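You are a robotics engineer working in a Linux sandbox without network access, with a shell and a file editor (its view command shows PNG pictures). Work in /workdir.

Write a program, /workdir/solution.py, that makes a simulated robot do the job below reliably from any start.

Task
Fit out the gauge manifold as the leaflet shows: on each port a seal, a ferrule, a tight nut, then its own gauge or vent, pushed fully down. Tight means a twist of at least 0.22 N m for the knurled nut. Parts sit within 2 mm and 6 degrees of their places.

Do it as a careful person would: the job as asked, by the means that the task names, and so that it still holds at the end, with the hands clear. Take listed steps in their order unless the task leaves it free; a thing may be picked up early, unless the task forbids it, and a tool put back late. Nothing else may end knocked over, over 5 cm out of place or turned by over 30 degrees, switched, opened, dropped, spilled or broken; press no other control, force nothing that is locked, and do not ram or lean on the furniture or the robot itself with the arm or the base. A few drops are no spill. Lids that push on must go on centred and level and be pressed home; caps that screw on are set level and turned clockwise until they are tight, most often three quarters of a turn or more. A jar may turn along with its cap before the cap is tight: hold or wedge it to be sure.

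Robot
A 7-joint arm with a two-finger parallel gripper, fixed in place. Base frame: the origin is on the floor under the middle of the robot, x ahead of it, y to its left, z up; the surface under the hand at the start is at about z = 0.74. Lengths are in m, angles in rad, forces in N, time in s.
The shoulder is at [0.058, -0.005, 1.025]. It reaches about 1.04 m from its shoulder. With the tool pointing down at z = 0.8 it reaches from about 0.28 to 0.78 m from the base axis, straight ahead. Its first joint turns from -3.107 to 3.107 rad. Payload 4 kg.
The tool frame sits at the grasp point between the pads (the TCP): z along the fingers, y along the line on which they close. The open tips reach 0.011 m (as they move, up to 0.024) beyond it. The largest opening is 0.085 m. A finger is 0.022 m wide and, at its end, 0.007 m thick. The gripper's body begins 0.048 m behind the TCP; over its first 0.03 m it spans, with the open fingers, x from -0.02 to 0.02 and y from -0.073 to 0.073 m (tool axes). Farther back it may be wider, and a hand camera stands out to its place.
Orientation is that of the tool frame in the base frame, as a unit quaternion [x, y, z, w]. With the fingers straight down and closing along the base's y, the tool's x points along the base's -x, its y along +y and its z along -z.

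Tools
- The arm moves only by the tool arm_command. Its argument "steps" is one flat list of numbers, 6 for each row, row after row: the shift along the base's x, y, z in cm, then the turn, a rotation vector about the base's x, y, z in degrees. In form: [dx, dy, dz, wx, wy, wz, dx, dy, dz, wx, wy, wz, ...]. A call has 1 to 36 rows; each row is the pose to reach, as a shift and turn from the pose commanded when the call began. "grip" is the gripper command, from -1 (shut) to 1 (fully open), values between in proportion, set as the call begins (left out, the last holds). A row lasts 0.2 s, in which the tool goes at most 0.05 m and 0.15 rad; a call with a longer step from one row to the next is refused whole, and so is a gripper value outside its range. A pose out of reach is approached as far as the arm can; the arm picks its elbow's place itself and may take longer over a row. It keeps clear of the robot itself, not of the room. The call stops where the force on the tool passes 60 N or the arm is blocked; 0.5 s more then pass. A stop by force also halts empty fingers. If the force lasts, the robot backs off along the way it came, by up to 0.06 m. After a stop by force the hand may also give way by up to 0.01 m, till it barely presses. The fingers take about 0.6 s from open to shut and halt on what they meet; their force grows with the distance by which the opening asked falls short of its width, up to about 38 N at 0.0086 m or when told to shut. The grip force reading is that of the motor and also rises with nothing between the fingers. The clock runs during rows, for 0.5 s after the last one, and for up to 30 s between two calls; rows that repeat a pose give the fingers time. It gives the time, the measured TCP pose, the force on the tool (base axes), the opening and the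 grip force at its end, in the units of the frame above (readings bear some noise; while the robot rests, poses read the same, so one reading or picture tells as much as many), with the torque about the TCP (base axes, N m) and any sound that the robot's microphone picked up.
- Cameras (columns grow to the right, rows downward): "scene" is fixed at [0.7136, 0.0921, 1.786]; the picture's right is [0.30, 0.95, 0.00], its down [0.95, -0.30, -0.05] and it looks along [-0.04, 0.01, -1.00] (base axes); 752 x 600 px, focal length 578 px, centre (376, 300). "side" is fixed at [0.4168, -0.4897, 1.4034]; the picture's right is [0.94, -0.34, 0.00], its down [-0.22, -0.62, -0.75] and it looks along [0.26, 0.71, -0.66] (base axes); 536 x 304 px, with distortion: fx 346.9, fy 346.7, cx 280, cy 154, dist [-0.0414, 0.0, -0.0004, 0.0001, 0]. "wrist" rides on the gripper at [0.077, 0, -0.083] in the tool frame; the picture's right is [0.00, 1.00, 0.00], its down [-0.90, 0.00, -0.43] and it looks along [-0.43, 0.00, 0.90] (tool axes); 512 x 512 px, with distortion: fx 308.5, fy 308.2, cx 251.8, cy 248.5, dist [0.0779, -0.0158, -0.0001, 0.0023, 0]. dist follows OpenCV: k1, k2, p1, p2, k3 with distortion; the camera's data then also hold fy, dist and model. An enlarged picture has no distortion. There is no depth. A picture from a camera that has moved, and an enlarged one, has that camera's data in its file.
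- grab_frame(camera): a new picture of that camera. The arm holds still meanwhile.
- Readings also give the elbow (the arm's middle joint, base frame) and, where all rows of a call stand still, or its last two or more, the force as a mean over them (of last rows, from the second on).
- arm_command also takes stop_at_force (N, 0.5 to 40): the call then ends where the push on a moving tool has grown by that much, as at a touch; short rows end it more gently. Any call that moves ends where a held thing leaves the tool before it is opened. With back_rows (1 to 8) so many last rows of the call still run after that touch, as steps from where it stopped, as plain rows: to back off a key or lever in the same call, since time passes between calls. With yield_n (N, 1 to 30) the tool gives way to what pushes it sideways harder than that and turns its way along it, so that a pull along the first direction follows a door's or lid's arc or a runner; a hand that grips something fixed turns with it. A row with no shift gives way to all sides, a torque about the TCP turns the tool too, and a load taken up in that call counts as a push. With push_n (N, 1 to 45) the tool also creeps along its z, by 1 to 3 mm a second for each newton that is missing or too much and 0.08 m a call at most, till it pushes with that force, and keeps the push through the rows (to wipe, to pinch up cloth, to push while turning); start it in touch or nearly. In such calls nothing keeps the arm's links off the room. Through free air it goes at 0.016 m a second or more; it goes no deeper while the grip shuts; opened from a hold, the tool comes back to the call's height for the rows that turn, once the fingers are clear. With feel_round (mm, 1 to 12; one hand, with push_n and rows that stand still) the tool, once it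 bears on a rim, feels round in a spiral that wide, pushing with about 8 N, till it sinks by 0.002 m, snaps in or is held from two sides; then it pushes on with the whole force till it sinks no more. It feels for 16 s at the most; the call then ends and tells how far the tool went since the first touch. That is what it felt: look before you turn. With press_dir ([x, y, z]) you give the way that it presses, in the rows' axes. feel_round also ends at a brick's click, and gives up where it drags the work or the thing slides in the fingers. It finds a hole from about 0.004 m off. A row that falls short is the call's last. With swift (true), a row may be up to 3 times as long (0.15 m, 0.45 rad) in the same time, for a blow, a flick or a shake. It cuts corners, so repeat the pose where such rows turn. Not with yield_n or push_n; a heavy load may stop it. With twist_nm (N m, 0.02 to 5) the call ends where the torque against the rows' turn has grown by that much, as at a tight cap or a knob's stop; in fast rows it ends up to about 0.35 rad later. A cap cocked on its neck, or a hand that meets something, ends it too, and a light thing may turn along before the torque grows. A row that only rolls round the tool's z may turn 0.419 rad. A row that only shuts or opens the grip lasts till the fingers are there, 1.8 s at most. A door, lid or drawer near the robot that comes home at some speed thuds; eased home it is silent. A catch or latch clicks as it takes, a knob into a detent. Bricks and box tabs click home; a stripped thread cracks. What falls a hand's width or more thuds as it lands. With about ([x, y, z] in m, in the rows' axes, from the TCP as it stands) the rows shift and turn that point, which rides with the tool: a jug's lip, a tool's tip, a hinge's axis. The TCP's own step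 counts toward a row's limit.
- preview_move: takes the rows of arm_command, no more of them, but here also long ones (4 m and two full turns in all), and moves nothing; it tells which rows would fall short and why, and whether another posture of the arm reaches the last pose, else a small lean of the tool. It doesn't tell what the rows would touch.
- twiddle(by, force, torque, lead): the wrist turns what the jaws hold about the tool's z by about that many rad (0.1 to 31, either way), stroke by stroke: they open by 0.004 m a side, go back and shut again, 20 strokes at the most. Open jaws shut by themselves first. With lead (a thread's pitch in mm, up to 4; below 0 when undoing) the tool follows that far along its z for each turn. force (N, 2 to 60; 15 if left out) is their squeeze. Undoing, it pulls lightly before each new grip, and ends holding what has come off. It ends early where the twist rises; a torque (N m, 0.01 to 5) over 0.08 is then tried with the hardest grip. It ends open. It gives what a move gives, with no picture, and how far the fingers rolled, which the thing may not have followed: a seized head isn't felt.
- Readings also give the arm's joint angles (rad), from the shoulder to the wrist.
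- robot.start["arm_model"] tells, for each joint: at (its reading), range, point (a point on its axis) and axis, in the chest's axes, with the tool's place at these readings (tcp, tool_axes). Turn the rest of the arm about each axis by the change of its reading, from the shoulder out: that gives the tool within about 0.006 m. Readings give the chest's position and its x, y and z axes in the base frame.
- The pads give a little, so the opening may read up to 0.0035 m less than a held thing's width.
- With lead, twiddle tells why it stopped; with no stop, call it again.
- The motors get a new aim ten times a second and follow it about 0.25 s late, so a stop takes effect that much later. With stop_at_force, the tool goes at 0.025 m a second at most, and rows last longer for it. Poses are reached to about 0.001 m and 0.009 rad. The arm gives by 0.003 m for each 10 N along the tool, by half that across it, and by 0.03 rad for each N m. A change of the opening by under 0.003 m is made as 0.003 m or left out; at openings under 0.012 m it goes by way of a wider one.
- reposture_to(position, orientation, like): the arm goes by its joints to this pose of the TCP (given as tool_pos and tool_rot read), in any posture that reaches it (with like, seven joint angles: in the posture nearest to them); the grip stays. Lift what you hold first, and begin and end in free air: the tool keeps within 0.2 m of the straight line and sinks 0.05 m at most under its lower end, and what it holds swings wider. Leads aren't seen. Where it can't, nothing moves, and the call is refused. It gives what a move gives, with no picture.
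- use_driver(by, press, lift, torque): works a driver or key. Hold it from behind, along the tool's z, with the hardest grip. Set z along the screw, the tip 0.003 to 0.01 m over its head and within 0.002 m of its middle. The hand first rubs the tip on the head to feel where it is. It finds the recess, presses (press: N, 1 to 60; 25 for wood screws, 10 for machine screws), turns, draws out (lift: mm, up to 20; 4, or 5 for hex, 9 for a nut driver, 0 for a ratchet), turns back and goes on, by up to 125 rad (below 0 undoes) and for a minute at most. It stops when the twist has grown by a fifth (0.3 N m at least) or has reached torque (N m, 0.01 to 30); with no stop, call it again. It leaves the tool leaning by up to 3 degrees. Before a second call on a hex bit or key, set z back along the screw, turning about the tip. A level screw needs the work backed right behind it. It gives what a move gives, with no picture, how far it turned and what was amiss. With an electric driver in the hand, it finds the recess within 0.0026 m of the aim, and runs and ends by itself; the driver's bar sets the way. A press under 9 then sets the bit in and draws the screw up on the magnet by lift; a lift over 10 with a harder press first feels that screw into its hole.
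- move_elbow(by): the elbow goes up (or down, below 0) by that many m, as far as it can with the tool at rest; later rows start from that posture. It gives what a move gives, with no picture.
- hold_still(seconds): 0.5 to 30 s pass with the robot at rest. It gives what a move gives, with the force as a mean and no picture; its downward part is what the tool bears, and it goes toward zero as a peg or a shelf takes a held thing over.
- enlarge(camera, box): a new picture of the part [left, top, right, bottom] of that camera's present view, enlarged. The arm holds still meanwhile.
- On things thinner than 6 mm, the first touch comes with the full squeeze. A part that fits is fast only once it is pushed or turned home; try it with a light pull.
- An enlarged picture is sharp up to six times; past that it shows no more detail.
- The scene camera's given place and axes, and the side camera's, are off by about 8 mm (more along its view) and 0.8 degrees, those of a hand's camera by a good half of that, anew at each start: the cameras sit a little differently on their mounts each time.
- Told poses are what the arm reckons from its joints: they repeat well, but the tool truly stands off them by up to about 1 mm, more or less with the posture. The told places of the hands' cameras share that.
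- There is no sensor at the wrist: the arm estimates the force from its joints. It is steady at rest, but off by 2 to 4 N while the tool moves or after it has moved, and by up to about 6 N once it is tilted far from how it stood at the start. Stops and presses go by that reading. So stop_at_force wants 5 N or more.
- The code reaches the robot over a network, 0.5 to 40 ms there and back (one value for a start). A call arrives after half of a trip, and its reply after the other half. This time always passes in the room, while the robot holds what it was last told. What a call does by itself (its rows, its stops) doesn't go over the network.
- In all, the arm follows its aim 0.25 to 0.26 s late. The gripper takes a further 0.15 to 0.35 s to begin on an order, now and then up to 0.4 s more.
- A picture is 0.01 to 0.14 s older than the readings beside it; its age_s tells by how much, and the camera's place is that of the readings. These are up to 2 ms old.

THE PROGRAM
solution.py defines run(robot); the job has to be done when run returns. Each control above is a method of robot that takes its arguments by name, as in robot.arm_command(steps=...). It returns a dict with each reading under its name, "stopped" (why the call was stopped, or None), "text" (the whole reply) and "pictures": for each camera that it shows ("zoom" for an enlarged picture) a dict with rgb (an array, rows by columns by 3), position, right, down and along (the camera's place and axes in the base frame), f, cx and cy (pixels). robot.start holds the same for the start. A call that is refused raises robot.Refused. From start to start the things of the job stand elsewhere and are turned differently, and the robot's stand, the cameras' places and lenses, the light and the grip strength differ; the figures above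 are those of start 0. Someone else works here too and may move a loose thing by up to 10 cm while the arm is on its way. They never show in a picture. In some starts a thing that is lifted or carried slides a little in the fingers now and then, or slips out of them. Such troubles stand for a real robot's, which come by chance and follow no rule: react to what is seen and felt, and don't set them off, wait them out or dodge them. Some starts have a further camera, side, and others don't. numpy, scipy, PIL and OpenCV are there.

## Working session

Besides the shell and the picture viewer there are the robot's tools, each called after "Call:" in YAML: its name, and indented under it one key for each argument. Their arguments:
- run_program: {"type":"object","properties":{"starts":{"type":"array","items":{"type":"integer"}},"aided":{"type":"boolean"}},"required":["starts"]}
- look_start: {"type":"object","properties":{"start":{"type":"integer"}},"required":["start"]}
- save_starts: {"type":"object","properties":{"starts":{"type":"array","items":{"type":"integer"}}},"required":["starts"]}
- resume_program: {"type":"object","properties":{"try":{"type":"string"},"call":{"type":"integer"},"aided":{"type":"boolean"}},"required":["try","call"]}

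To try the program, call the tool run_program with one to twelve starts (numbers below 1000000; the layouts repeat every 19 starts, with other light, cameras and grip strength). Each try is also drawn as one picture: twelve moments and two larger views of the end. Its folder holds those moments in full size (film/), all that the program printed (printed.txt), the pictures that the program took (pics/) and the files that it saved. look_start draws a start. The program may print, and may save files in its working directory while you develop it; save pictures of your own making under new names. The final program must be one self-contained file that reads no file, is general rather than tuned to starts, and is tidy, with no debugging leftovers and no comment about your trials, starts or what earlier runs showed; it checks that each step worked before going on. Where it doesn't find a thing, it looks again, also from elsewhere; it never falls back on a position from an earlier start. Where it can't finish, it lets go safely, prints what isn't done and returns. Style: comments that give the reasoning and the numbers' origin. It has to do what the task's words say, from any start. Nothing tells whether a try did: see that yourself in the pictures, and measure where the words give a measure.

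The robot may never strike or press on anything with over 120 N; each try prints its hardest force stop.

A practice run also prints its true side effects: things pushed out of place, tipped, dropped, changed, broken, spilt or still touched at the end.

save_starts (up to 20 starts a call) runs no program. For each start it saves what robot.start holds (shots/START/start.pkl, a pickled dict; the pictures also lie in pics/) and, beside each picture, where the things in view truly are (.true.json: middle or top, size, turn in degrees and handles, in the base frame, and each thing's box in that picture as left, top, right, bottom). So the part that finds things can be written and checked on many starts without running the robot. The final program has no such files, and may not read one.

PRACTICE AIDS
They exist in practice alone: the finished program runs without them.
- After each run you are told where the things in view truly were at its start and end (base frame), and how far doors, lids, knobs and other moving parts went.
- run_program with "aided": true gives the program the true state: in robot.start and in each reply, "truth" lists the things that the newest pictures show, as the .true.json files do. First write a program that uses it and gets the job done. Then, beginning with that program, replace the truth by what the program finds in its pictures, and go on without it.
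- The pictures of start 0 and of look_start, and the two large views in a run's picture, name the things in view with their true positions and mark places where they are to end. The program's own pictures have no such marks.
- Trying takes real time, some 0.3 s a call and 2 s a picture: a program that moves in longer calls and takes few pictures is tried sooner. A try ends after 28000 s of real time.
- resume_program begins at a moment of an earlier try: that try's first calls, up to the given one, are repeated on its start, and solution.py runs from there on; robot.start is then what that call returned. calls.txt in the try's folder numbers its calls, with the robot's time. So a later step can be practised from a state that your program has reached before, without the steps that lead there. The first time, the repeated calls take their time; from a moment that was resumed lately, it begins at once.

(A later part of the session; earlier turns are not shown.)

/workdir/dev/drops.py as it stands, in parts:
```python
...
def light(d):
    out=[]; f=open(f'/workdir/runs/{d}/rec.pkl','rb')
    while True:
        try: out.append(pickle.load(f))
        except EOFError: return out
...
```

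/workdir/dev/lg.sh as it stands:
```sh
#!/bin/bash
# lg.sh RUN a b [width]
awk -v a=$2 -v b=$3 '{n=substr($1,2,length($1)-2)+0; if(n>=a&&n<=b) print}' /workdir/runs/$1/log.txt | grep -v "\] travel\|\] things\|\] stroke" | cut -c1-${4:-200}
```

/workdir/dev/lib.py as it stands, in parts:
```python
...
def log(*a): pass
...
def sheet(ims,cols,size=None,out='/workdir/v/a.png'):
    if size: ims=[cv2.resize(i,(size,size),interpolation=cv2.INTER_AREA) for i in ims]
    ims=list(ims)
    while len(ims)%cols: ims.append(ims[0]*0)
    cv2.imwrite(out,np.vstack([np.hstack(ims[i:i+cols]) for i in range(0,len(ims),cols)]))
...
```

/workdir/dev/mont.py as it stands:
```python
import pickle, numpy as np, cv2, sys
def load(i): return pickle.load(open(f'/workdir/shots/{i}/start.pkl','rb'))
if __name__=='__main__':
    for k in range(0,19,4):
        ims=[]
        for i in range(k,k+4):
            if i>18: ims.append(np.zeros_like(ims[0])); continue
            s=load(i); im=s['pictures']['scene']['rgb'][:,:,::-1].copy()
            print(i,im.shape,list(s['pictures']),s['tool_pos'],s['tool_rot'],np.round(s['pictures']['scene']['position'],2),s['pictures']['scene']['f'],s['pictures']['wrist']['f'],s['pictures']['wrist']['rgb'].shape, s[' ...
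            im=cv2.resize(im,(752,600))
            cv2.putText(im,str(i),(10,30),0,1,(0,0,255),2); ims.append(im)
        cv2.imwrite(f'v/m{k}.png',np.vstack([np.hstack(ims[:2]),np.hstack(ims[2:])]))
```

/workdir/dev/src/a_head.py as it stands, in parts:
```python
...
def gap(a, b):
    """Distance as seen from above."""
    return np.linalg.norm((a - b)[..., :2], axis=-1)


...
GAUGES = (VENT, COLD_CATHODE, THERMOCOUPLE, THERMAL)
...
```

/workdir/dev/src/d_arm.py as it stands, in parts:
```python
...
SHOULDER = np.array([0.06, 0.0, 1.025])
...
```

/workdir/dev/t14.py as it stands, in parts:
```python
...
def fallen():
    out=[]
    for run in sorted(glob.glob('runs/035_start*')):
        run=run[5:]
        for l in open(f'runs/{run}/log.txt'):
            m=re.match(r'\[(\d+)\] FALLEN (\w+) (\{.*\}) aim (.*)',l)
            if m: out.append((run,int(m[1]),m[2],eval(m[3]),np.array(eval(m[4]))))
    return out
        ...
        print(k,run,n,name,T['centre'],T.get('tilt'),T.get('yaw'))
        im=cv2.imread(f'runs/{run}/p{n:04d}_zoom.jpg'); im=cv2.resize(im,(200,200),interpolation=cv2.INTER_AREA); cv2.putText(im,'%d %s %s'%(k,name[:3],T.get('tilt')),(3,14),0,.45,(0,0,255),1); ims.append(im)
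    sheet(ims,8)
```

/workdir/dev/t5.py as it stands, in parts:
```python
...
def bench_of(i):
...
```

View /workdir/v/a.png

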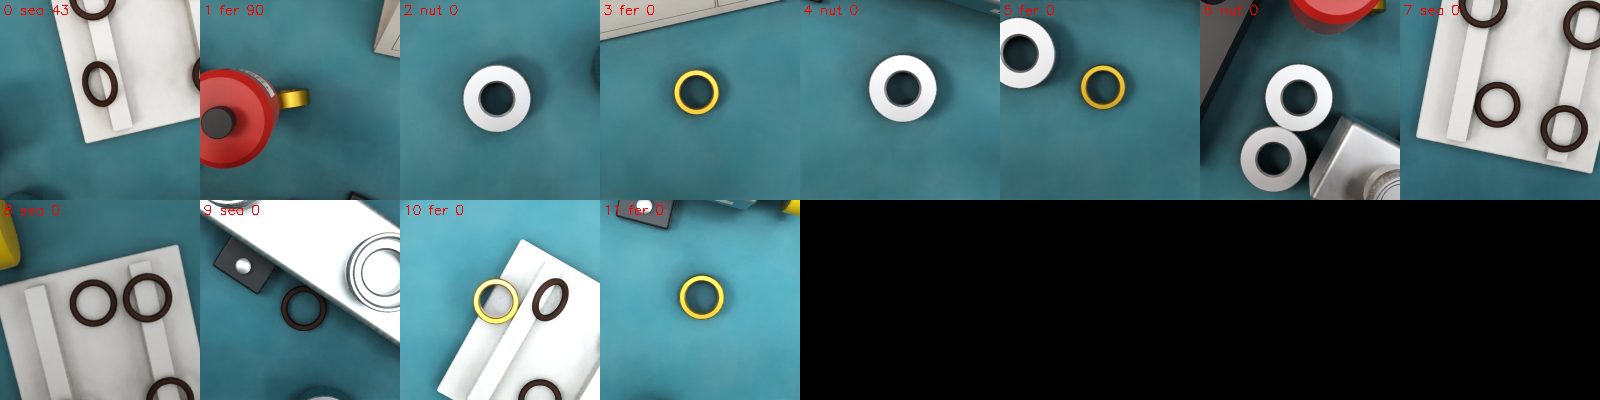

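```bash
cd /workdir; grep -v "travel\|things" runs/035_start35/log.txt | cut -c1-170 | sed -n 4,40p; python3 - <<'E'
import sys; sys.path.insert(0,'dev')
from drops import *
R=light('035_start35')
for i in range(27,62):
    n,kw,o=R[i]
    print(i,n,{k:v for k,v in kw.items() if k!='steps'},o.get('tool_pos'),o.get('width'),[(t['name'][:9],t['centre']) for t in o.get('truth') or [] if 'seal' in t['name'] and 'board' not in t['name']] if n=='enlarge' else '', (o.get('text') or '').split('sound')[-1][:40] if 'sound' in (o.get('text') or '') else '')
E
```

```text
[27] rack 1.196 [0.6444 0.5084 0.7399]
[27] leaflet 0.8565 [0.7937 0.1202 0.7399] -81.51
[27] plan seal [ 0.5808 -0.0578  0.7569] tilt 0 higher 0 room 12.77 21.77 cost 0.2192
[29] plan seal [ 0.5821 -0.0565  0.7569] tilt 0 higher 0 room 12.77 21.77 cost 0.03619
[31] measure seal [ 0.5822 -0.057   0.7549] [ 0.1562 -0.5     0.    ] 2.815 
[32] descend [ 0.1662 -0.6815 -0.2627] [ 0.1 -2.1 -0.7] 
[33] grip 0.0129 31.9 [-0.1 -1.9 -0.5]
[41] LOST seal
[41] plan seal [ 0.6646 -0.0753  0.7569] tilt 0 higher 0 room 12.77 21.77 cost 0.1432
[43] plan seal [ 0.6658 -0.0753  0.7569] tilt 0 higher 0 room 12.77 21.77 cost 0.03755
[45] measure seal [ 0.6643 -0.0764  0.7549] [-1.5    -1.0938  0.    ] 2.729 
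[46] descend [ 0.0724 -0.3377 -0.0627] [ 0.9 -1.2  1.2] 
[47] grip 0.0133 33 [ 0.4 -0.7  0.5]
[55] LOST seal
[55] plan seal [ 0.6146 -0.1078  0.7569] tilt 0 higher 0 room 12.77 21.77 cost 0.1586
[57] plan seal [ 0.6133 -0.1078  0.7569] tilt 0 higher 0 room 12.77 21.77 cost 0.04428
[59] measure seal [ 0.613  -0.108   0.7549] [-0.3594 -0.25    0.    ] 2.716 
[60] descend [-0.2682  0.5185 -0.4627] [ 0.8 -2.9  1.2] 
[61] grip 0.0129 33.3 [-0.1 -3.5  0.7]
[69] LOST seal
[69] plan seal [ 0.6333 -0.0265  0.7569] tilt 10 higher 0 room 10.76 20.15 cost 0.4036
[71] plan seal [ 0.6333 -0.0253  0.7569] tilt 10 higher 0 room 10.09 20.15 cost 0.3632
[73] measure seal [ 0.6326 -0.0252  0.7549] [-0.75    0.1094  0.    ] 2.758 
[74] descend [0.0367 0.3641 0.0886] [ 0.8 -0.5 -0.7] 
[75] grip 0.0133 34 [ 0.4 -1.1 -0.1]
[83] LOST seal
[83] plan ferrule [0.683  0.231  0.7449] tilt 0 higher 0 room 11.07 21.74 cost 0.07989
[85] plan ferrule [0.6848 0.2305 0.7449] tilt 0 higher 0 room 12.89 21.74 cost 0.01534
[87] measure ferrule [0.6838 0.231  0.7399] [-1.0625  0.4375  0.    ] 2.91 
[88] descend [ 0.3432 -0.2797  0.462 ] [ 1.9 -1.8 -0.5] 
[89] grip 0.0276 41.2 [ 1.8 -1.9  1.8]
[97] LOST ferrule
[97] plan nut [0.5492 0.1472 0.7489] tilt 0 higher 0 room 15.18 21.24 cost 0.08855
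[99] plan nut [0.5489 0.1474 0.7489] tilt 0 higher 0 room 15.44 21.24 cost 0.03004
[101] measure nut [0.5489 0.1485 0.7399] [-0.0469  1.0313  0.    ] 2.934 
[102] descend [-0.1975 -0.2716 -0.1788] [-0.4 -3.   0.3] 
[103] grip 0.0409 41.5 [-0.5 -2.9  0.3]
27 enlarge {'camera': 'wrist', 'box': [0, 0, 512, 512]} None None [('rubber se', [0.665, -0.076, 0.757]), ('rubber se', [0.633, -0.025, 0.757]), ('rubber se', [0.614, -0.108, 0.757]), ('rubber se', [0.582, -0.057, 0.757])] 
28 arm_command {'grip': 0.3176470588235296} [0.5806, -0.0576, 0.8884] 0.0563  
29 enlarge {'camera': 'wrist', 'box': [0, 0, 512, 512]} None None [('rubber se', [0.665, -0.076, 0.757]), ('rubber se', [0.633, -0.025, 0.757]), ('rubber se', [0.614, -0.108, 0.757]), ('rubber se', [0.582, -0.057, 0.757])] 
30 arm_command {'grip': -0.15294117647058825} [0.582, -0.057, 0.7999] 0.0364  
31 enlarge {'camera': 'wrist', 'box': [200, 229, 300, 329]} None None [('rubber se', [0.665, -0.076, 0.757]), ('rubber se', [0.633, -0.025, 0.757]), ('rubber se', [0.614, -0.108, 0.757]), ('rubber se', [0.582, -0.057, 0.757])] 
32 arm_command {'stop_at_force': 7} [0.5824, -0.0577, 0.7778] 0.036  
33 arm_command {'grip': -0.9105882352941177} [0.5824, -0.0576, 0.7779] 0.0129  
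34 arm_command {} [0.5819, -0.0565, 0.8888] 0.0133  
35 arm_command {} [0.5577, 0.3604, 0.8896] 0.0133  
36 arm_command {'grip': 0.8823529411764706} [0.5579, 0.3603, 0.8895] 0.0801  
37 hold_still {'seconds': 1.5} [0.5579, 0.3602, 0.8895] 0.0801  
38 arm_command {} [0.5436, 0.3493, 0.9936] 0.0801  
39 enlarge {'camera': 'wrist', 'box': [0, 0, 512, 512]} None None [] 
40 arm_command {} [0.618, 0.2029, 0.9937] 0.0801  
41 enlarge {'camera': 'wrist', 'box': [0, 0, 512, 512]} None None [] 
42 arm_command {'grip': 0.3176470588235296} [0.6646, -0.0758, 0.8891] 0.056  
43 enlarge {'camera': 'wrist', 'box': [0, 0, 512, 512]} None None [] 
44 arm_command {'grip': -0.15294117647058825} [0.6658, -0.0752, 0.7999] 0.036  
45 enlarge {'camera': 'wrist', 'box': [201, 230, 301, 330]} None None [] 
46 arm_command {'stop_at_force': 7} [0.6644, -0.0767, 0.778] 0.036  
47 arm_command {'grip': -0.9105882352941177} [0.6645, -0.0768, 0.7782] 0.0133  
48 arm_command {} [0.6657, -0.0745, 0.8887] 0.0133  
49 arm_command {} [0.634, -0.0339, 0.889] 0.0133  
50 arm_command {'grip': 0.8823529411764706} [0.6341, -0.0338, 0.8888] 0.0801  
51 hold_still {'seconds': 1.5} [0.6341, -0.0338, 0.8888] 0.0801  
52 arm_command {} [0.6155, -0.0323, 0.9938] 0.0801  
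53 enlarge {'camera': 'wrist', 'box': [0, 0, 512, 512]} None None [] 
54 arm_command {} [0.6175, 0.2036, 0.993] 0.0801  
55 enlarge {'camera': 'wrist', 'box': [0, 0, 512, 512]} None None [] 
56 arm_command {'grip': 0.3176470588235296} [0.6142, -0.1081, 0.8881] 0.056  
57 enlarge {'camera': 'wrist', 'box': [0, 0, 512, 512]} None None [] 
58 arm_command {'grip': -0.15294117647058825} [0.6134, -0.1078, 0.8] 0.036  
59 enlarge {'camera': 'wrist', 'box': [201, 229, 301, 329]} None None [] 
60 arm_command {'stop_at_force': 7} [0.6127, -0.1075, 0.7776] 0.036  
61 arm_command {'grip': -0.9105882352941177} [0.6134, -0.1077, 0.7785] 0.0129  
```

```bash
cd /workdir; python3 - <<'E'
import sys; sys.path.insert(0,'dev')
from drops import *
for run in ['035_start35','035_start34','035_start32']:
  R=light(run)
  for i in (31,39,41,43,45,53,55,57,97,99):
    n,kw,o=R[i]
    print(run,i,n,[(t['name'],t['centre']) for t in o.get('truth') or []][:30] if 'truth' in o else 'NOKEY')
E
cat runs/035_start35/printed.txt | tail; ls runs/035_start35 | head -30
```

```text
035_start35 31 enlarge [('rubber seal', [0.665, -0.076, 0.757]), ('brass ferrule', [0.416, 0.224, 0.745]), ('thermal gauge', [0.473, 0.514, 0.794]), ('rubber seal', [0.633, -0.025, 0.757]), ('brass ferrule', [0.684, 0.231, 0.745]), ('thermocouple gauge', [0.544, 0.392, 0.793]), ('rubber seal', [0.614, -0.108, 0.757]), ('brass ferrule', [0.572, 0.231, 0.745]), ('cold cathode gauge', [0.531, 0.313, 0.795]), ('rubber seal', [0.582, -0.057, 0.757]), ('brass ferrule', [0.464, 0.267, 0.745]), ('vent fitting', [0.591, 0.636, 0.786]), ('knurled nut', [0.484, 0.087, 0.749]), ('knurled nut', [0.549, 0.149, 0.749]), ('knurled nut', [0.468, -0.142, 0.749]), ('knurled nut', [0.501, -0.049, 0.749])]
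035_start35 39 enlarge []
035_start35 41 enlarge []
035_start35 43 enlarge []
035_start35 45 enlarge []
035_start35 53 enlarge []
035_start35 55 enlarge []
035_start35 57 enlarge []
035_start35 97 enlarge []
035_start35 99 enlarge []
035_start34 31 enlarge [('rubber seal', [0.727, -0.2, 0.757]), ('brass ferrule', [0.55, -0.07, 0.745]), ('thermal gauge', [0.64, 0.527, 0.794]), ('rubber seal', [0.736, -0.141, 0.757]), ('brass ferrule', [0.563, 0.079, 0.745]), ('thermocouple gauge', [0.576, 0.234, 0.793]), ('rubber seal', [0.668, -0.191, 0.757]), ('brass ferrule', [0.766, 0.221, 0.745]), ('cold cathode gauge', [0.755, 0.302, 0.795]), ('rubber seal', [0.677, -0.132, 0.757]), ('brass ferrule', [0.483, 0.323, 0.745]), ('vent fitting', [0.495, 0.424, 0.786]), ('knurled nut', [0.461, -0.043, 0.749]), ('knurled nut', [0.633, 0.099, 0.749]), ('knurled nut', [0.553, -0.154, 0.749]), ('knurled nut', [0.566, 0.001, 0.749])]
035_start34 39 enlarge []
035_start34 41 enlarge []
035_start34 43 enlarge []
035_start34 45 enlarge []
035_start34 53 enlarge []
035_start34 55 enlarge []
035_start34 57 enlarge []
035_start34 97 enlarge []
035_start34 99 enlarge []
035_start32 31 enlarge [('rubber seal', [0.734, -0.182, 0.757]), ('brass ferrule', [0.585, 0.008, 0.745]), ('thermal gauge', [0.589, 0.123, 0.794]), ('rubber seal', [0.758, -0.127, 0.757]), ('brass ferrule', [0.773, 0.216, 0.745]), ('thermocouple gauge', [0.571, 0.254, 0.793]), ('rubber seal', [0.679, -0.159, 0.757]), ('brass ferrule', [0.526, 0.128, 0.745]), ('cold cathode gauge', [0.776, 0.462, 0.795]), ('rubber seal', [0.702, -0.104, 0.757]), ('brass ferrule', [0.549, 0.479, 0.745]), ('vent fitting', [0.576, 0.41, 0.786]), ('knurled nut', [0.767, 0.321, 0.749]), ('knurled nut', [0.771, 0.005, 0.749]), ('knurled nut', [0.56, -0.064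, 0.749]), ('knurled nut', [0.75, 0.11, 0.749])]
035_start32 39 enlarge [('rubber seal', [0.734, -0.182, 0.757]), ('brass ferrule', [0.585, 0.008, 0.745]), ('thermal gauge', [0.589, 0.123, 0.794]), ('rubber seal', [0.758, -0.127, 0.757]), ('brass ferrule', [0.773, 0.216, 0.745]), ('thermocouple gauge', [0.571, 0.254, 0.793]), ('rubber seal', [0.679, -0.159, 0.757]), ('brass ferrule', [0.526, 0.128, 0.745]), ('cold cathode gauge', [0.776, 0.462, 0.795]), ('rubber seal', [0.699, -0.124, 0.748]), ('brass ferrule', [0.549, 0.479, 0.745]), ('vent fitting', [0.576, 0.41, 0.786]), ('knurled nut', [0.767, 0.321, 0.749]), ('knurled nut', [0.771, 0.005, 0.749]), ('knurled nut', [0.56, -0.064, 0.749]), ('knurled nut', [0.75, 0.11, 0.749])]
035_start32 41 enlarge [('rubber seal', [0.734, -0.182, 0.757]), ('brass ferrule', [0.585, 0.008, 0.745]), ('thermal gauge', [0.589, 0.123, 0.794]), ('rubber seal', [0.758, -0.127, 0.757]), ('brass ferrule', [0.773, 0.216, 0.745]), ('thermocouple gauge', [0.571, 0.254, 0.793]), ('rubber seal', [0.679, -0.159, 0.757]), ('brass ferrule', [0.526, 0.128, 0.745]), ('cold cathode gauge', [0.776, 0.462, 0.795]), ('rubber seal', [0.699, -0.124, 0.748]), ('brass ferrule', [0.549, 0.479, 0.745]), ('vent fitting', [0.576, 0.41, 0.786]), ('knurled nut', [0.767, 0.321, 0.749]), ('knurled nut', [0.771, 0.005, 0.749]), ('knurled nut', [0.56, -0.064, 0.749]), ('knurled nut', [0.75, 0.11, 0.749])]
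035_start32 43 enlarge [('rubber seal', [0.734, -0.182, 0.757]), ('brass ferrule', [0.585, 0.008, 0.745]), ('thermal gauge', [0.589, 0.123, 0.794]), ('rubber seal', [0.758, -0.127, 0.757]), ('brass ferrule', [0.773, 0.216, 0.745]), ('thermocouple gauge', [0.571, 0.254, 0.793]), ('rubber seal', [0.679, -0.159, 0.757]), ('brass ferrule', [0.526, 0.128, 0.745]), ('cold cathode gauge', [0.776, 0.462, 0.795]), ('rubber seal', [0.699, -0.124, 0.748]), ('brass ferrule', [0.549, 0.479, 0.745]), ('vent fitting', [0.576, 0.41, 0.786]), ('knurled nut', [0.767, 0.321, 0.749]), ('knurled nut', [0.771, 0.005, 0.749]), ('knurled nut', [0.56, -0.064, 0.749]), ('knurled nut', [0.75, 0.11, 0.749])]
035_start32 45 enlarge [('rubber seal', [0.734, -0.182, 0.757]), ('brass ferrule', [0.585, 0.008, 0.745]), ('thermal gauge', [0.589, 0.123, 0.794]), ('rubber seal', [0.758, -0.127, 0.757]), ('brass ferrule', [0.773, 0.216, 0.745]), ('thermocouple gauge', [0.571, 0.254, 0.793]), ('rubber seal', [0.679, -0.159, 0.757]), ('brass ferrule', [0.526, 0.128, 0.745]), ('cold cathode gauge', [0.776, 0.462, 0.795]), ('rubber seal', [0.699, -0.124, 0.748]), ('brass ferrule', [0.549, 0.479, 0.745]), ('vent fitting', [0.576, 0.41, 0.786]), ('knurled nut', [0.767, 0.321, 0.749]), ('knurled nut', [0.771, 0.005, 0.749]), ('knurled nut', [0.56, -0.064, 0.749]), ('knurled nut', [0.75, 0.11, 0.749])]
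035_start32 53 hold_still []
035_start32 55 enlarge []
035_start32 57 enlarge []
035_start32 97 enlarge []
035_start32 99 enlarge []
calls 195 wall 308
calls.txt
d0031.jpg
d0045.jpg
d0059.jpg
d0073.jpg
d0087.jpg
d0101.jpg
d0115.jpg
d0129.jpg
d0143.jpg
d0157.jpg
d0171.jpg
d0185.jpg
film
film.png
fits.pkl
log.txt
p0000_scene.jpg
p0000_side.jpg
p0000_wrist.jpg
p0002_zoom.jpg
p0004_zoom.jpg
p0005_zoom.jpg
p0007_zoom.jpg
p0008_zoom.jpg
p0010_zoom.jpg
p0011_zoom.jpg
p0013_zoom.jpg
p0014_zoom.jpg
p0016_zoom.jpg
```

```bash
cd /workdir; python3 - <<'E'
import sys,re; sys.path.insert(0,'dev')
from lib import *
for tag,runs in (('a',['035_start35']),('b',['035_start34'])):
  ims=[]
  for run in runs:
    for l in open(f'runs/{run}/log.txt'):
        m=re.match(r'\[(\d+)\] LOST (\w+)',l)
        if m:
            n=int(m[1])-2; im=cv2.imread(f'runs/{run}/p{n:04d}_zoom.jpg'); im=cv2.resize(im,(400,400),interpolation=cv2.INTER_AREA); cv2.putText(im,'%s %d %s'%(run[-2:],n,m[2]),(3,14),0,.5,(0,0,255),1); ims.append(im)
  sheet(ims,4,out=f'v/{tag}.png')
E
```

```text
(no output)
```

View /workdir/v/a.png

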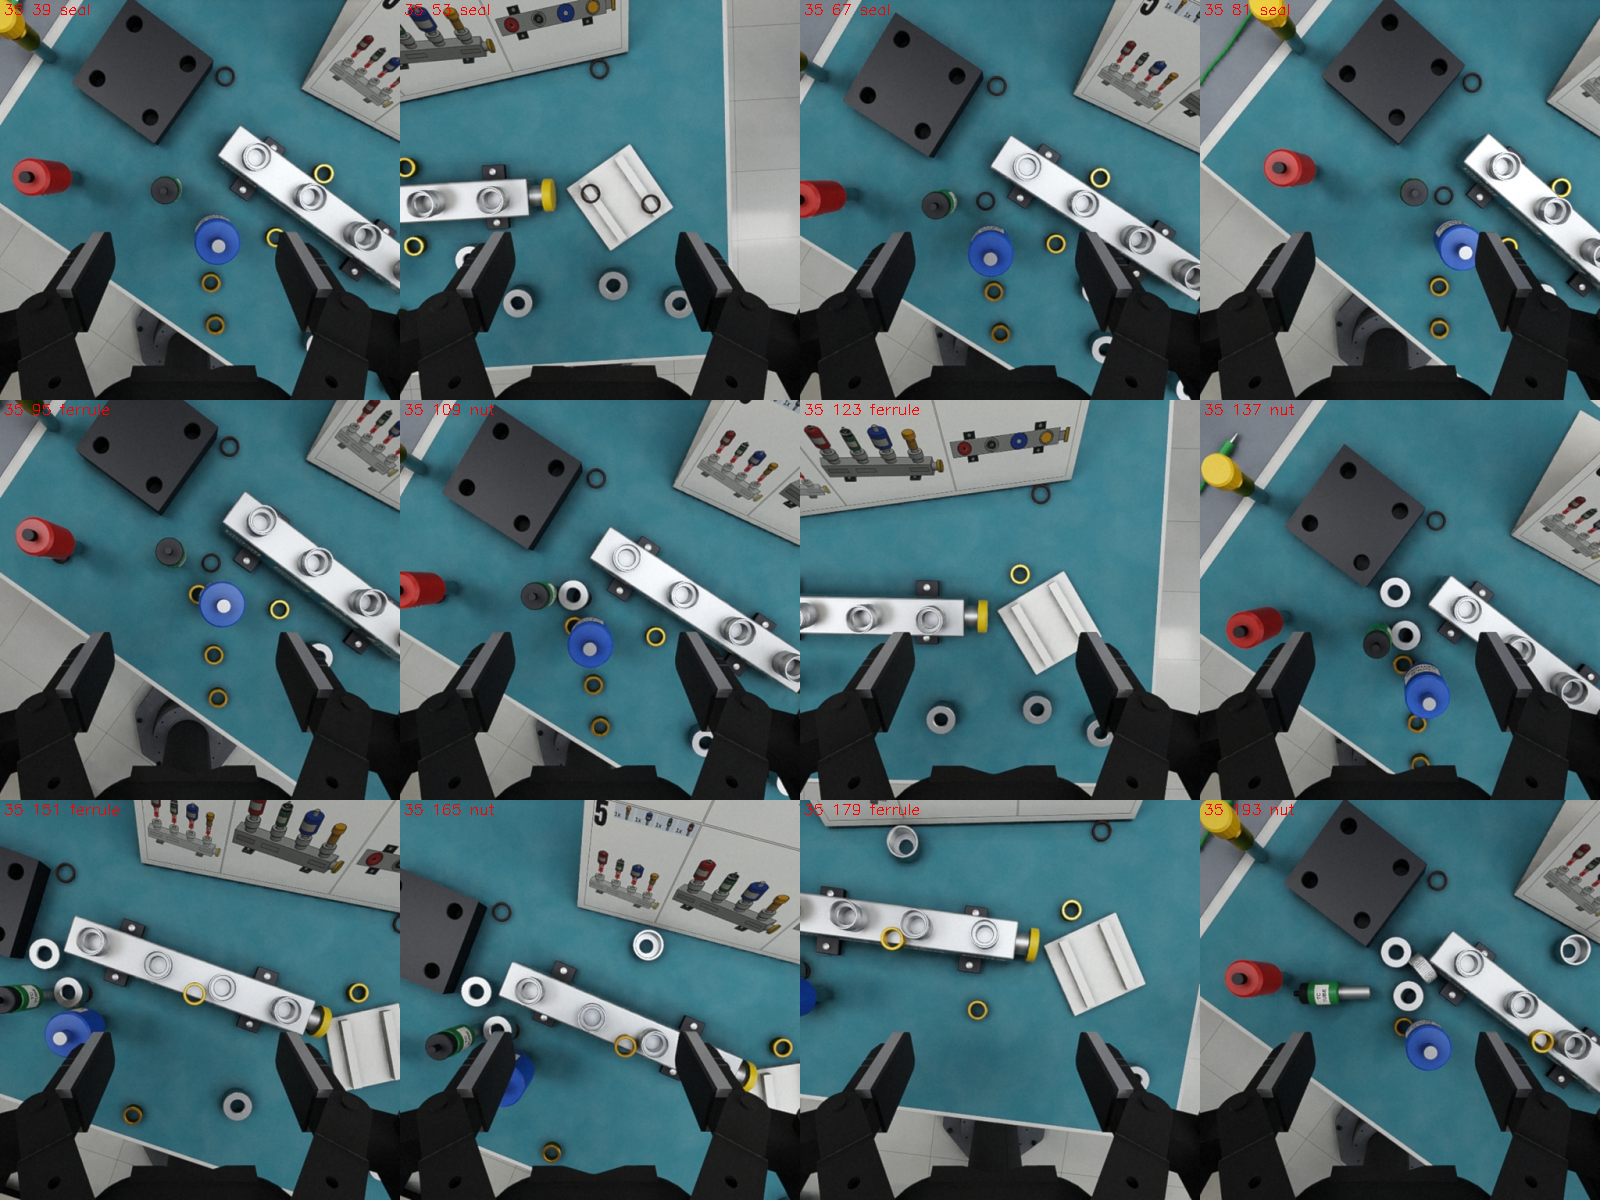

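```bash
cd /workdir; python3 dev/drops.py 029 031 034 035 2>&1 | cut -c1-230
```

```text
031_start27 86 seal t 3.9 calls 2 from [ 0.302 -0.507  0.779] to [ 0.44  -0.421  0.893] w 0.0132 19.1 -> 0.004 stopped in row 6:
       86 [([0.425, -0.408, 0.747], 26)]
       87 [([0.422, -0.408, 0.742], 0)]
034_start29 35 seal t 3.7 calls 2 from [ 0.661 -0.209  0.779] to [ 0.65  -0.084  0.9  ] w 0.0128 28.6 -> 0.0044 stopped in row 5:
       35 [([0.263, -0.075, 0.312], 94)]
       36 [([0.172, -0.032, 0.048], 180)]
034_start29 185 ferrule t 4.4 calls 2 from [0.53  0.327 0.767] to [0.646 0.093 0.898] w 0.0276 34.7 -> 0.0176 stopped in row 8:
       189 [([0.544, 0.108, 0.754], 90)]
034_start31 224 nut t 2.6 calls 1 from [0.651 0.093 0.765] to [0.652 0.093 0.888] w 0.0405 35.3 -> 0.0316 stopped in row 9:
       224 [([0.68, -0.002, 0.754], 173)]
       225 [([0.68, -0.001, 0.753], 166)]
034_start31 496 vent t 1.8 calls 1 from [ 0.488 -0.04   0.77 ] to [ 0.489 -0.04   0.846] w 0.0332 41.9 -> 0.0257 stopped in row 7:
       496 [([0.52, -0.044, 0.754], 84)]
034_start32 119 ferrule t 2.2 calls 1 from [0.549 0.479 0.767] to [0.549 0.479 0.889] w 0.0275 23.4 -> 0.0191 stopped in row 9:
       119 [([0.54, 0.482, 0.745], 180)]
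034_start32 284 nut t 1.9 calls 1 from [0.767 0.321 0.767] to [0.752 0.313 0.883] w 0.0407 23.5 -> 0.0304 stopped in row 8:
       284 [([0.757, 0.317, 0.75], 1)]
       285 [([0.757, 0.317, 0.749], 0)]
034_start35 170 nut t 1.6 calls 1 from [0.549 0.148 0.764] to [0.549 0.148 0.827] w 0.0409 35.2 -> 0.0318 stopped in row 6:
       170 [([0.546, 0.144, 0.749], 0)]
034_start39 418 cold t 1.4 calls 1 from [0.624 0.461 0.83 ] to [0.623 0.461 0.887] w 0.05 29.0 -> 0.0411 stopped in row 6:
       418 [([0.627, 0.461, 0.795], 0)]
035_start34 183 nut t 2.5 calls 1 from [0.491 0.128 0.764] to [0.492 0.128 0.888] w 0.0405 25.1 -> 0.0315 stopped in row 9:
035_start39 48 seal t 2.1 calls 1 from [ 0.595 -0.088  0.778] to [ 0.594 -0.088  0.889] w 0.0133 28.3 -> 0.0041 stopped in row 8:
       48 [([0.611, -0.07, 0.748], 180)]
```

```bash
cd /workdir; cp -r dev/src dev/src_035; for s in seal ferrule nut; do echo $s; grep -h "\] measure $s" runs/03[14]_*/log.txt runs/029*/log.txt | awk '{print $NF}' | sort -n | awk '{a[NR]=$1} END{for(i=1;i<=14;i++) printf "%s ",a[i]; print "... median",a[int(NR/2)],NR}'; done; cat dev/t5.py; dev/lg.sh 034_start31 490 560 170 | head -50
```

```text
seal
1.215 1.275 1.281 1.292 1.296 1.327 1.354 1.508 1.571 1.666 1.686 2.041 2.314 2.352 ... median 2.796 131
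ferrule
0.1101 0.1855 0.1932 0.3599 0.4998 0.5314 0.532 0.5665 0.5671 0.5869 0.6176 1.468 1.474 1.485 ... median 2.903 94
nut
0.1199 0.8675 0.8727 0.8768 0.8851 0.8972 0.9012 0.92 1.491 2.492 2.533 2.54 2.566 2.578 ... median 2.863 86
import sys; sys.path.insert(0,'dev')
from lib import *
from mont import load
exec(src('a_head','b_vision','c_world','d_arm','e_plan'))
NAME={'rubber seal':SEAL,'brass ferrule':FERRULE,'knurled nut':NUT,**{g.name:g for g in GAUGES}}
FX=pickle.load(open('dev/fixed.pkl','rb'))
def bench_of(i):
    k=[j for j in (i,i+19,i+38) if j in FX][0]
    m,rack,board,leaf=[Pose.level(*f) for f in FX[k]]
    v=View(load(k)['pictures']['scene']); A=[];B=[]
    for t in truth(i):
        if NAME[t['name']] in RINGS:
            c=np.array(t['centre']); f=find_rings(v,NAME[t['name']],t['foot_top_z'][0],c,0.03,0.5)
            if f: A.append(f[0][1]); B.append(c)
    sol=least_squares(lambda x:(Pose.level([x[0],x[1],0],x[2])(np.array(A)-m.p)*[1,1,0]*(1+x[3])+m.p-B)[:,:2].ravel(),np.zeros(4),loss='soft_l1',f_scale=0.002).x
    fix=lambda p:Pose(Pose.level([sol[0],sol[1],0],sol[2])(p.p-m0)*[1+sol[3],1+sol[3],1]+m0,turn(UP*sol[2])@p.R); m0=m.p.copy()
    m,rack,board,leaf=map(fix,(m,rack,board,leaf))
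    b=Bench(m); b.rack,b.board,b.leaflet=rack,board,leaf
    for t in truth(i):
        s=NAME[t['name']]; c=np.array(t['centre'])
        if t['tilt']<20: b.things.append(Thing(s,Pose.level(c-UP*s.height/2)))
        else:
            p,sc=find_gauge(v,s,0.74,lambda h:gap(h,c)<0.07); print('lying',i,s.name,sc); b.things.append(Thing(s,fix(p)))
    b.board=Pose.level(np.append(np.mean([t.pose.p for t in b.loose(SEAL)],0)[:2],0.74),np.radians([t for t in truth(i) if t["name"]=="rubber seal"][0]["yaw"]+90))
    return b
if __name__=='__main__':
  for i in map(int,sys.argv[1:]):
    b=bench_of(i); start=Pose(np.array([0.5,0,1.1]),attitude(0,0.4)); msg=[]; t0=time.time()
    for shape,z in ((SEAL,0.021),(FERRULE,0.017),(NUT,0.017)):
        for k in range(4):
            p=best_plan(b,b.loose(shape),Pose.level(b.ports[k]+UP*z),[k],start)
            if p is None: msg.append('NONE'); b.fitted[k].append(shape); continue
            msg.append('%d%s/%.0f/%.0f'%(round(p.tilt/DEG),'^' if p.higher else '',p.pick.room*1000,p.put.room*1000)); b.things.remove(p.thing); b.fitted[k].append(shape); start=p.put.hover
        msg.append('|')
    for k,shape in enumerate(GAUGES):
        p=best_plan(b,b.loose(shape),Pose.level(b.ports[k]),[k],start)
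        if p is None: msg.append('NONE'); continue
        msg.append('%d%s/%.0f/%.0f'%(round(p.tilt/DEG),'^' if p.higher else '',p.pick.room*1000,p.put.room*1000)); b.things.remove(p.thing); b.fitted[k].append(shape); start=p.put.hover
    print(i,' '.join(msg),'%.0fs'%(time.time()-t0))
[491] plan vent fitting [ 0.5219 -0.0434  0.7533] tilt -90 higher 0 room 72.91 60.24 cost 1.112
[493] measure vent fitting [ 0.5685 -0.0482  0.7485] [ 1.068  -0.7809  0.    ] 2.08 0.9842
[494] descend [-0.0069 -0.1879 -0.4007] [1.3 0.1 0.4] 
[495] grip 0.0332 41.9 [1.2 0.1 0.3]
[496] STOP [ -2.0206   0.3654 -49.419 ] 10 [-0.08  0.6   0.02  1.74 -0.02  0.9   0.02] [-0.09  0.6   0.    1.75  0.    0.9   0.  ] [1.5, 0.3, -1.3] stopped in row 7: the 
[496] TROUBLE stopped in row 7: the held thing left the tool; the commanded pose is now the measured one
[499] set aside vent fitting [ 0.5191 -0.0445  0.7533] [0.4725 0.2874 0.7485] True
[499] plan vent fitting [ 0.5191 -0.0445  0.7533] tilt -90 higher 0 room 73.05 60.24 cost 1.145
[501] plan vent fitting [ 0.5179 -0.0446  0.7533] tilt -90 higher 0 room 74.49 60.24 cost 1.115
[503] measure vent fitting [ 0.5633 -0.0504  0.7485] [-0.034  -0.2749  0.    ] 2.009 0.9856
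[504] descend [-0.4751  0.2188 -0.1007] [0.6 0.  0.3] 
[505] grip 0.0332 42.1 [ 0.4 -0.1  0.4]
[508] hold vent fitting w 0.0332 [-0.01 -0.6  -0.74] 2.297 | [-2.34 -0.64 -0.87] pitch 2.031 2.484 tilt -6.169 TRUE [-0.1 -0.1 -1.4] tilt 84
[510] descend [ 1.0223 -0.0471  0.9308] [ 0.6 -0.2  0.7] 
[513] set aside vent fitting [0.435  0.2613 0.7533] [ 0.5667 -0.0476  0.7485] True
[513] plan vent fitting [0.435  0.2613 0.7533] tilt -90 higher 0 room 60.24 73.02 cost 1.113
[515] plan vent fitting [0.436  0.2607 0.7533] tilt -90 higher 0 room 58.97 73.02 cost 1.112
[517] measure vent fitting [0.4726 0.2905 0.7485] [-1.3107  4.1915  0.    ] 1.807 0.988
[518] descend [-0.1924  0.4651 -0.2007] [1.3 0.6 0.5] 
[519] grip 0.0337 42.1 [1.  0.4 0.4]
[522] hold vent fitting w 0.0337 [0.64 1.47 1.53] 1.547 | [8.14 1.48 1.85] pitch -5.391 1.744 tilt -6.302 TRUE [-0.2  1.8 -0.2] tilt 84
[524] descend [ 0.5635 -0.2251  0.6197] [0.5 0.7 1.2] 
[527] set aside vent fitting [ 0.5211 -0.0433  0.7533] [0.4725 0.2874 0.7485] True
[527] plan vent fitting [ 0.5211 -0.0433  0.7533] tilt -90 higher 0 room 73.02 60.24 cost 1.113
[529] plan vent fitting [ 0.5217 -0.044   0.7533] tilt -90 higher 0 room 71.2 60.24 cost 1.117
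[531] measure vent fitting [ 0.5669 -0.0497  0.7485] [-0.1907  0.6152  0.    ] 1.925 0.988
[532] descend [-0.3471 -0.2295 -0.1007] [ 1.4 -0.6 -0.6] 
[533] grip 0.0332 42.2 [ 1.6 -0.5 -0.4]
[536] hold vent fitting w 0.0332 [ 0.41 -0.59 -0.46] 2.475 | [-1.67 -0.62 -0.54] pitch 1.797 2.624 tilt -5.915 TRUE [-0.  -0.7 -2. ] tilt 84
[538] descend [ 0.673  -0.0013  0.4489] [ 1.1 -0.6  2.7] 
[541] set aside vent fitting [0.435  0.2613 0.7533] [ 0.5667 -0.0476  0.7485] True
[541] plan vent fitting [0.435  0.2613 0.7533] tilt -90 higher 0 room 60.24 73.02 cost 1.113
[543] plan vent fitting [0.4358 0.2611 0.7533] tilt -90 higher 0 room 59.51 73.02 cost 1.113
[545] measure vent fitting [0.4738 0.2885 0.7485] [0.5475 1.0816 0.    ] 1.892 0.9891
[546] descend [-0.5454  0.1659  0.2993] [1.9 0.4 0.8] 
[547] grip 0.0332 42.2 [ 1.3 -0.2  1.2]
[550] hold vent fitting w 0.0332 [ 0.15 -0.03  1.91] 2.195 | [-1.72 -0.06  1.79] pitch 1.797 2.32 tilt -6.179 TRUE [-0.6  0.5  0.8] tilt 84
[552] descend [-0.1775  0.4975  0.7535] [0.8 0.  0.9] 
[555] set aside vent fitting [ 0.5211 -0.0433  0.7533] [0.4725 0.2874 0.7485] True
[555] plan vent fitting [ 0.5211 -0.0433  0.7533] tilt -90 higher 0 room 73.02 60.24 cost 1.113
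[557] plan vent fitting [ 0.5208 -0.0427  0.7533] tilt -90 higher 0 room 73.13 60.24 cost 1.112
[559] measure vent fitting [ 0.5677 -0.0474  0.7485] [ 1.3175 -0.7575  0.    ] 1.988 0.9873
[560] descend [ 0.2735 -0.1112  0.5993] [ 0.2 -0.4  0.8] 
```

```bash
cd /workdir; grep "=====\|TROUBLE\|set aside\| plan " runs/034_start37/log.txt | tail -32 | cut -c1-150; ls runs/034_start37/state*; grep "=====\|TROUBLE\|set aside\| plan " runs/033_start18/log.txt runs/030_start18/log.txt | tail -32 | cut -c1-150
```

```text
[217] plan nut [0.5804 0.1075 0.7492] tilt 0 higher 0 room 11.07 21.24 cost 0.07945
[219] TROUBLE the nut is not where it was seen
[222] plan nut [0.5826 0.0442 0.7492] tilt 0 higher 0 room 22.24 20.89 cost 0.03913
[224] plan nut [0.5805 0.0423 0.7492] tilt 0 higher 0 room 24.28 20.89 cost 0.001827
[239] ===== tightening 1
[274] ===== nut 2
[274] plan nut [0.508  0.0586 0.7492] tilt 0 higher 0 room 51.32 2 cost 2.324
[276] plan nut [0.5077 0.0593 0.7492] tilt 0 higher 0 room 50.63 2 cost 2.188
[291] ===== tightening 2
[442] ===== nut 3
[442] plan nut [ 0.7897 -0.283   0.7492] tilt 20 higher 0 room 75.99 21.16 cost 0.7075
[444] plan nut [ 0.7925 -0.2828  0.7492] tilt 20 higher 0 room 78.23 21.16 cost 0.5507
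[459] ===== tightening 3
[503] ===== cold cathode gauge 1
[503] plan cold cathode gauge [0.5643 0.1975 0.7952] tilt 0 higher 0 room 56.33 42.91 cost 0.153
[505] plan cold cathode gauge [0.5642 0.1981 0.7952] tilt 0 higher 0 room 56.52 42.91 cost 0.02851
[523] ===== thermal gauge 3
[523] plan thermal gauge [0.8773 0.3989 0.7942] tilt 40 higher 0 room 51.03 47 cost 1.658
[525] plan thermal gauge [0.8771 0.3983 0.7942] tilt 40 higher 0 room 50.99 47 cost 1.516
[543] ===== vent fitting 0
[543] plan vent fitting [0.7232 0.138  0.7862] tilt 0 higher 0 room 0.6693 12.7 cost 2.716
[545] TROUBLE no room can be made
[547] TROUBLE no room can be made
[549] TROUBLE no room can be made
[551] TROUBLE no room can be made
[553] TROUBLE no room can be made
[555] TROUBLE no room can be made
[557] TROUBLE no room can be made
[559] TROUBLE no room can be made
[561] ===== thermocouple gauge 2
[569] plan thermocouple gauge [0.7161 0.5498 0.7927] tilt 30 higher 0 room 49.86 10.54 cost 1.127
[571] plan thermocouple gauge [0.7161 0.5498 0.7927] tilt 30 higher 0 room 49.86 10.54 cost 1.078
runs/034_start37/state_0027.txt
runs/034_start37/state_0044.txt
runs/034_start37/state_0061.txt
runs/034_start37/state_0078.txt
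runs/034_start37/state_0095.txt
runs/034_start37/state_0112.txt
runs/034_start37/state_0129.txt
runs/034_start37/state_0146.txt
runs/034_start37/state_0163.txt
runs/034_start37/state_0180.txt
runs/034_start37/state_0215.txt
runs/034_start37/state_0239.txt
runs/034_start37/state_0274.txt
runs/034_start37/state_0291.txt
runs/034_start37/state_0442.txt
runs/034_start37/state_0459.txt
runs/034_start37/state_0503.txt
runs/034_start37/state_0523.txt
runs/034_start37/state_0543.txt
runs/034_start37/state_0561.txt
runs/033_start18/log.txt:[19] plan seal [ 0.7115 -0.1273  0.7565] tilt 0 higher 0 room 7.441 21.77 cost 0.5366
runs/033_start18/log.txt:[21] plan seal [ 0.7126 -0.1288  0.7565] tilt 0 higher 0 room 8.228 21.77 cost 0.3041grep: runs/030_start18/log.txt: No such file or directory
```

View /workdir/runs/034_start37/p0025_zoom.jpg

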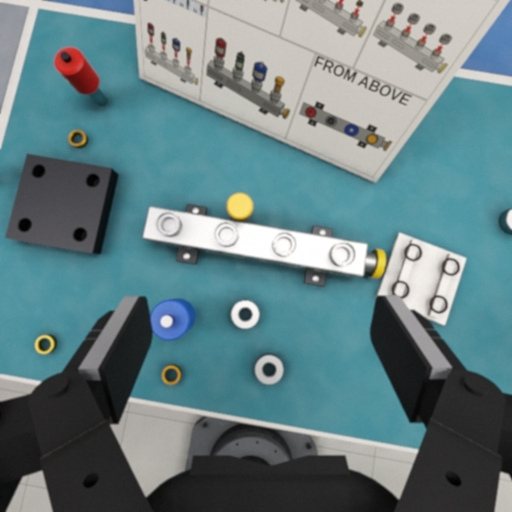

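```bash
cd /workdir; cat > /tmp/q.py <<'E'
import sys; sys.path.insert(0,'dev')
from t5 import *
for i in range(19):
    b=bench_of(i)
    print(i,[(t.shape.name[:7],int(min(gap(t.middle,p) for p in b.ports)*1000-t.shape.radius*1000), round(float(gap(t.middle,SHOULDER)),2)) for t in b.things if t.shape in GAUGES])
E
python3 /tmp/q.py
```

```text
0 [('thermal', 81, 0.56), ('thermoc', 37, 0.64), ('cold ca', 278, 0.93), ('vent fi', 153, 0.85)]
1 [('thermal', 80, 0.67), ('thermoc', 253, 0.91), ('cold ca', 72, 0.73), ('vent fi', 157, 0.54)]
lying 2 vent fitting 0.8280059246855369
2 [('thermal', 302, 0.9), ('thermoc', 101, 0.53), ('cold ca', 324, 0.98), ('vent fi', 81, 0.53)]
3 [('thermal', 279, 0.79), ('thermoc', 82, 0.51), ('cold ca', 143, 0.57), ('vent fi', 52, 0.67)]
4 [('thermal', 174, 0.42), ('thermoc', 305, 0.67), ('cold ca', 178, 0.66), ('vent fi', 76, 0.43)]
5 [('thermal', 115, 0.54), ('thermoc', 86, 0.72), ('cold ca', 178, 0.67), ('vent fi', 198, 0.49)]
6 [('thermal', 120, 0.46), ('thermoc', 171, 0.55), ('cold ca', 254, 0.93), ('vent fi', 141, 0.47)]
7 [('thermal', 29, 0.73), ('thermoc', 272, 0.96), ('cold ca', 168, 0.72), ('vent fi', 300, 0.88)]
8 [('thermal', 169, 0.4), ('thermoc', 64, 0.69), ('cold ca', 269, 0.65), ('vent fi', 212, 0.59)]
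9 [('thermal', 101, 0.72), ('thermoc', 184, 0.52), ('cold ca', 256, 0.92), ('vent fi', 149, 0.65)]
10 [('thermal', 59, 0.73), ('thermoc', 195, 0.42), ('cold ca', 106, 0.52), ('vent fi', 210, 0.84)]
11 [('thermal', 93, 0.67), ('thermoc', 256, 0.64), ('cold ca', 129, 0.51), ('vent fi', 235, 0.82)]
lying 12 thermal gauge 0.8338837272949144
lying 12 cold cathode gauge 0.8265098555591937
lying 12 vent fitting 0.7841928331924961
12 [('thermal', 219, 0.62), ('thermoc', 210, 0.56), ('cold ca', 91, 0.59), ('vent fi', 326, 0.68)]
13 [('thermal', 75, 0.54), ('thermoc', 100, 0.57), ('cold ca', 181, 0.85), ('vent fi', 154, 0.66)]
14 [('thermal', 140, 0.55), ('thermoc', 262, 0.65), ('cold ca', 43, 0.7), ('vent fi', 80, 0.64)]
15 [('thermal', 281, 0.78), ('thermoc', 92, 0.57), ('cold ca', 77, 0.76), ('vent fi', 255, 0.61)]
16 [('thermal', 226, 0.66), ('thermoc', 95, 0.62), ('cold ca', 81, 0.57), ('vent fi', 293, 0.83)]
17 [('thermal', 310, 0.65), ('thermoc', 105, 0.66), ('cold ca', 258, 0.5), ('vent fi', 127, 0.41)]
18 [('thermal', 237, 0.91), ('thermoc', 306, 0.86), ('cold ca', 98, 0.54), ('vent fi', 21, 0.68)]
```

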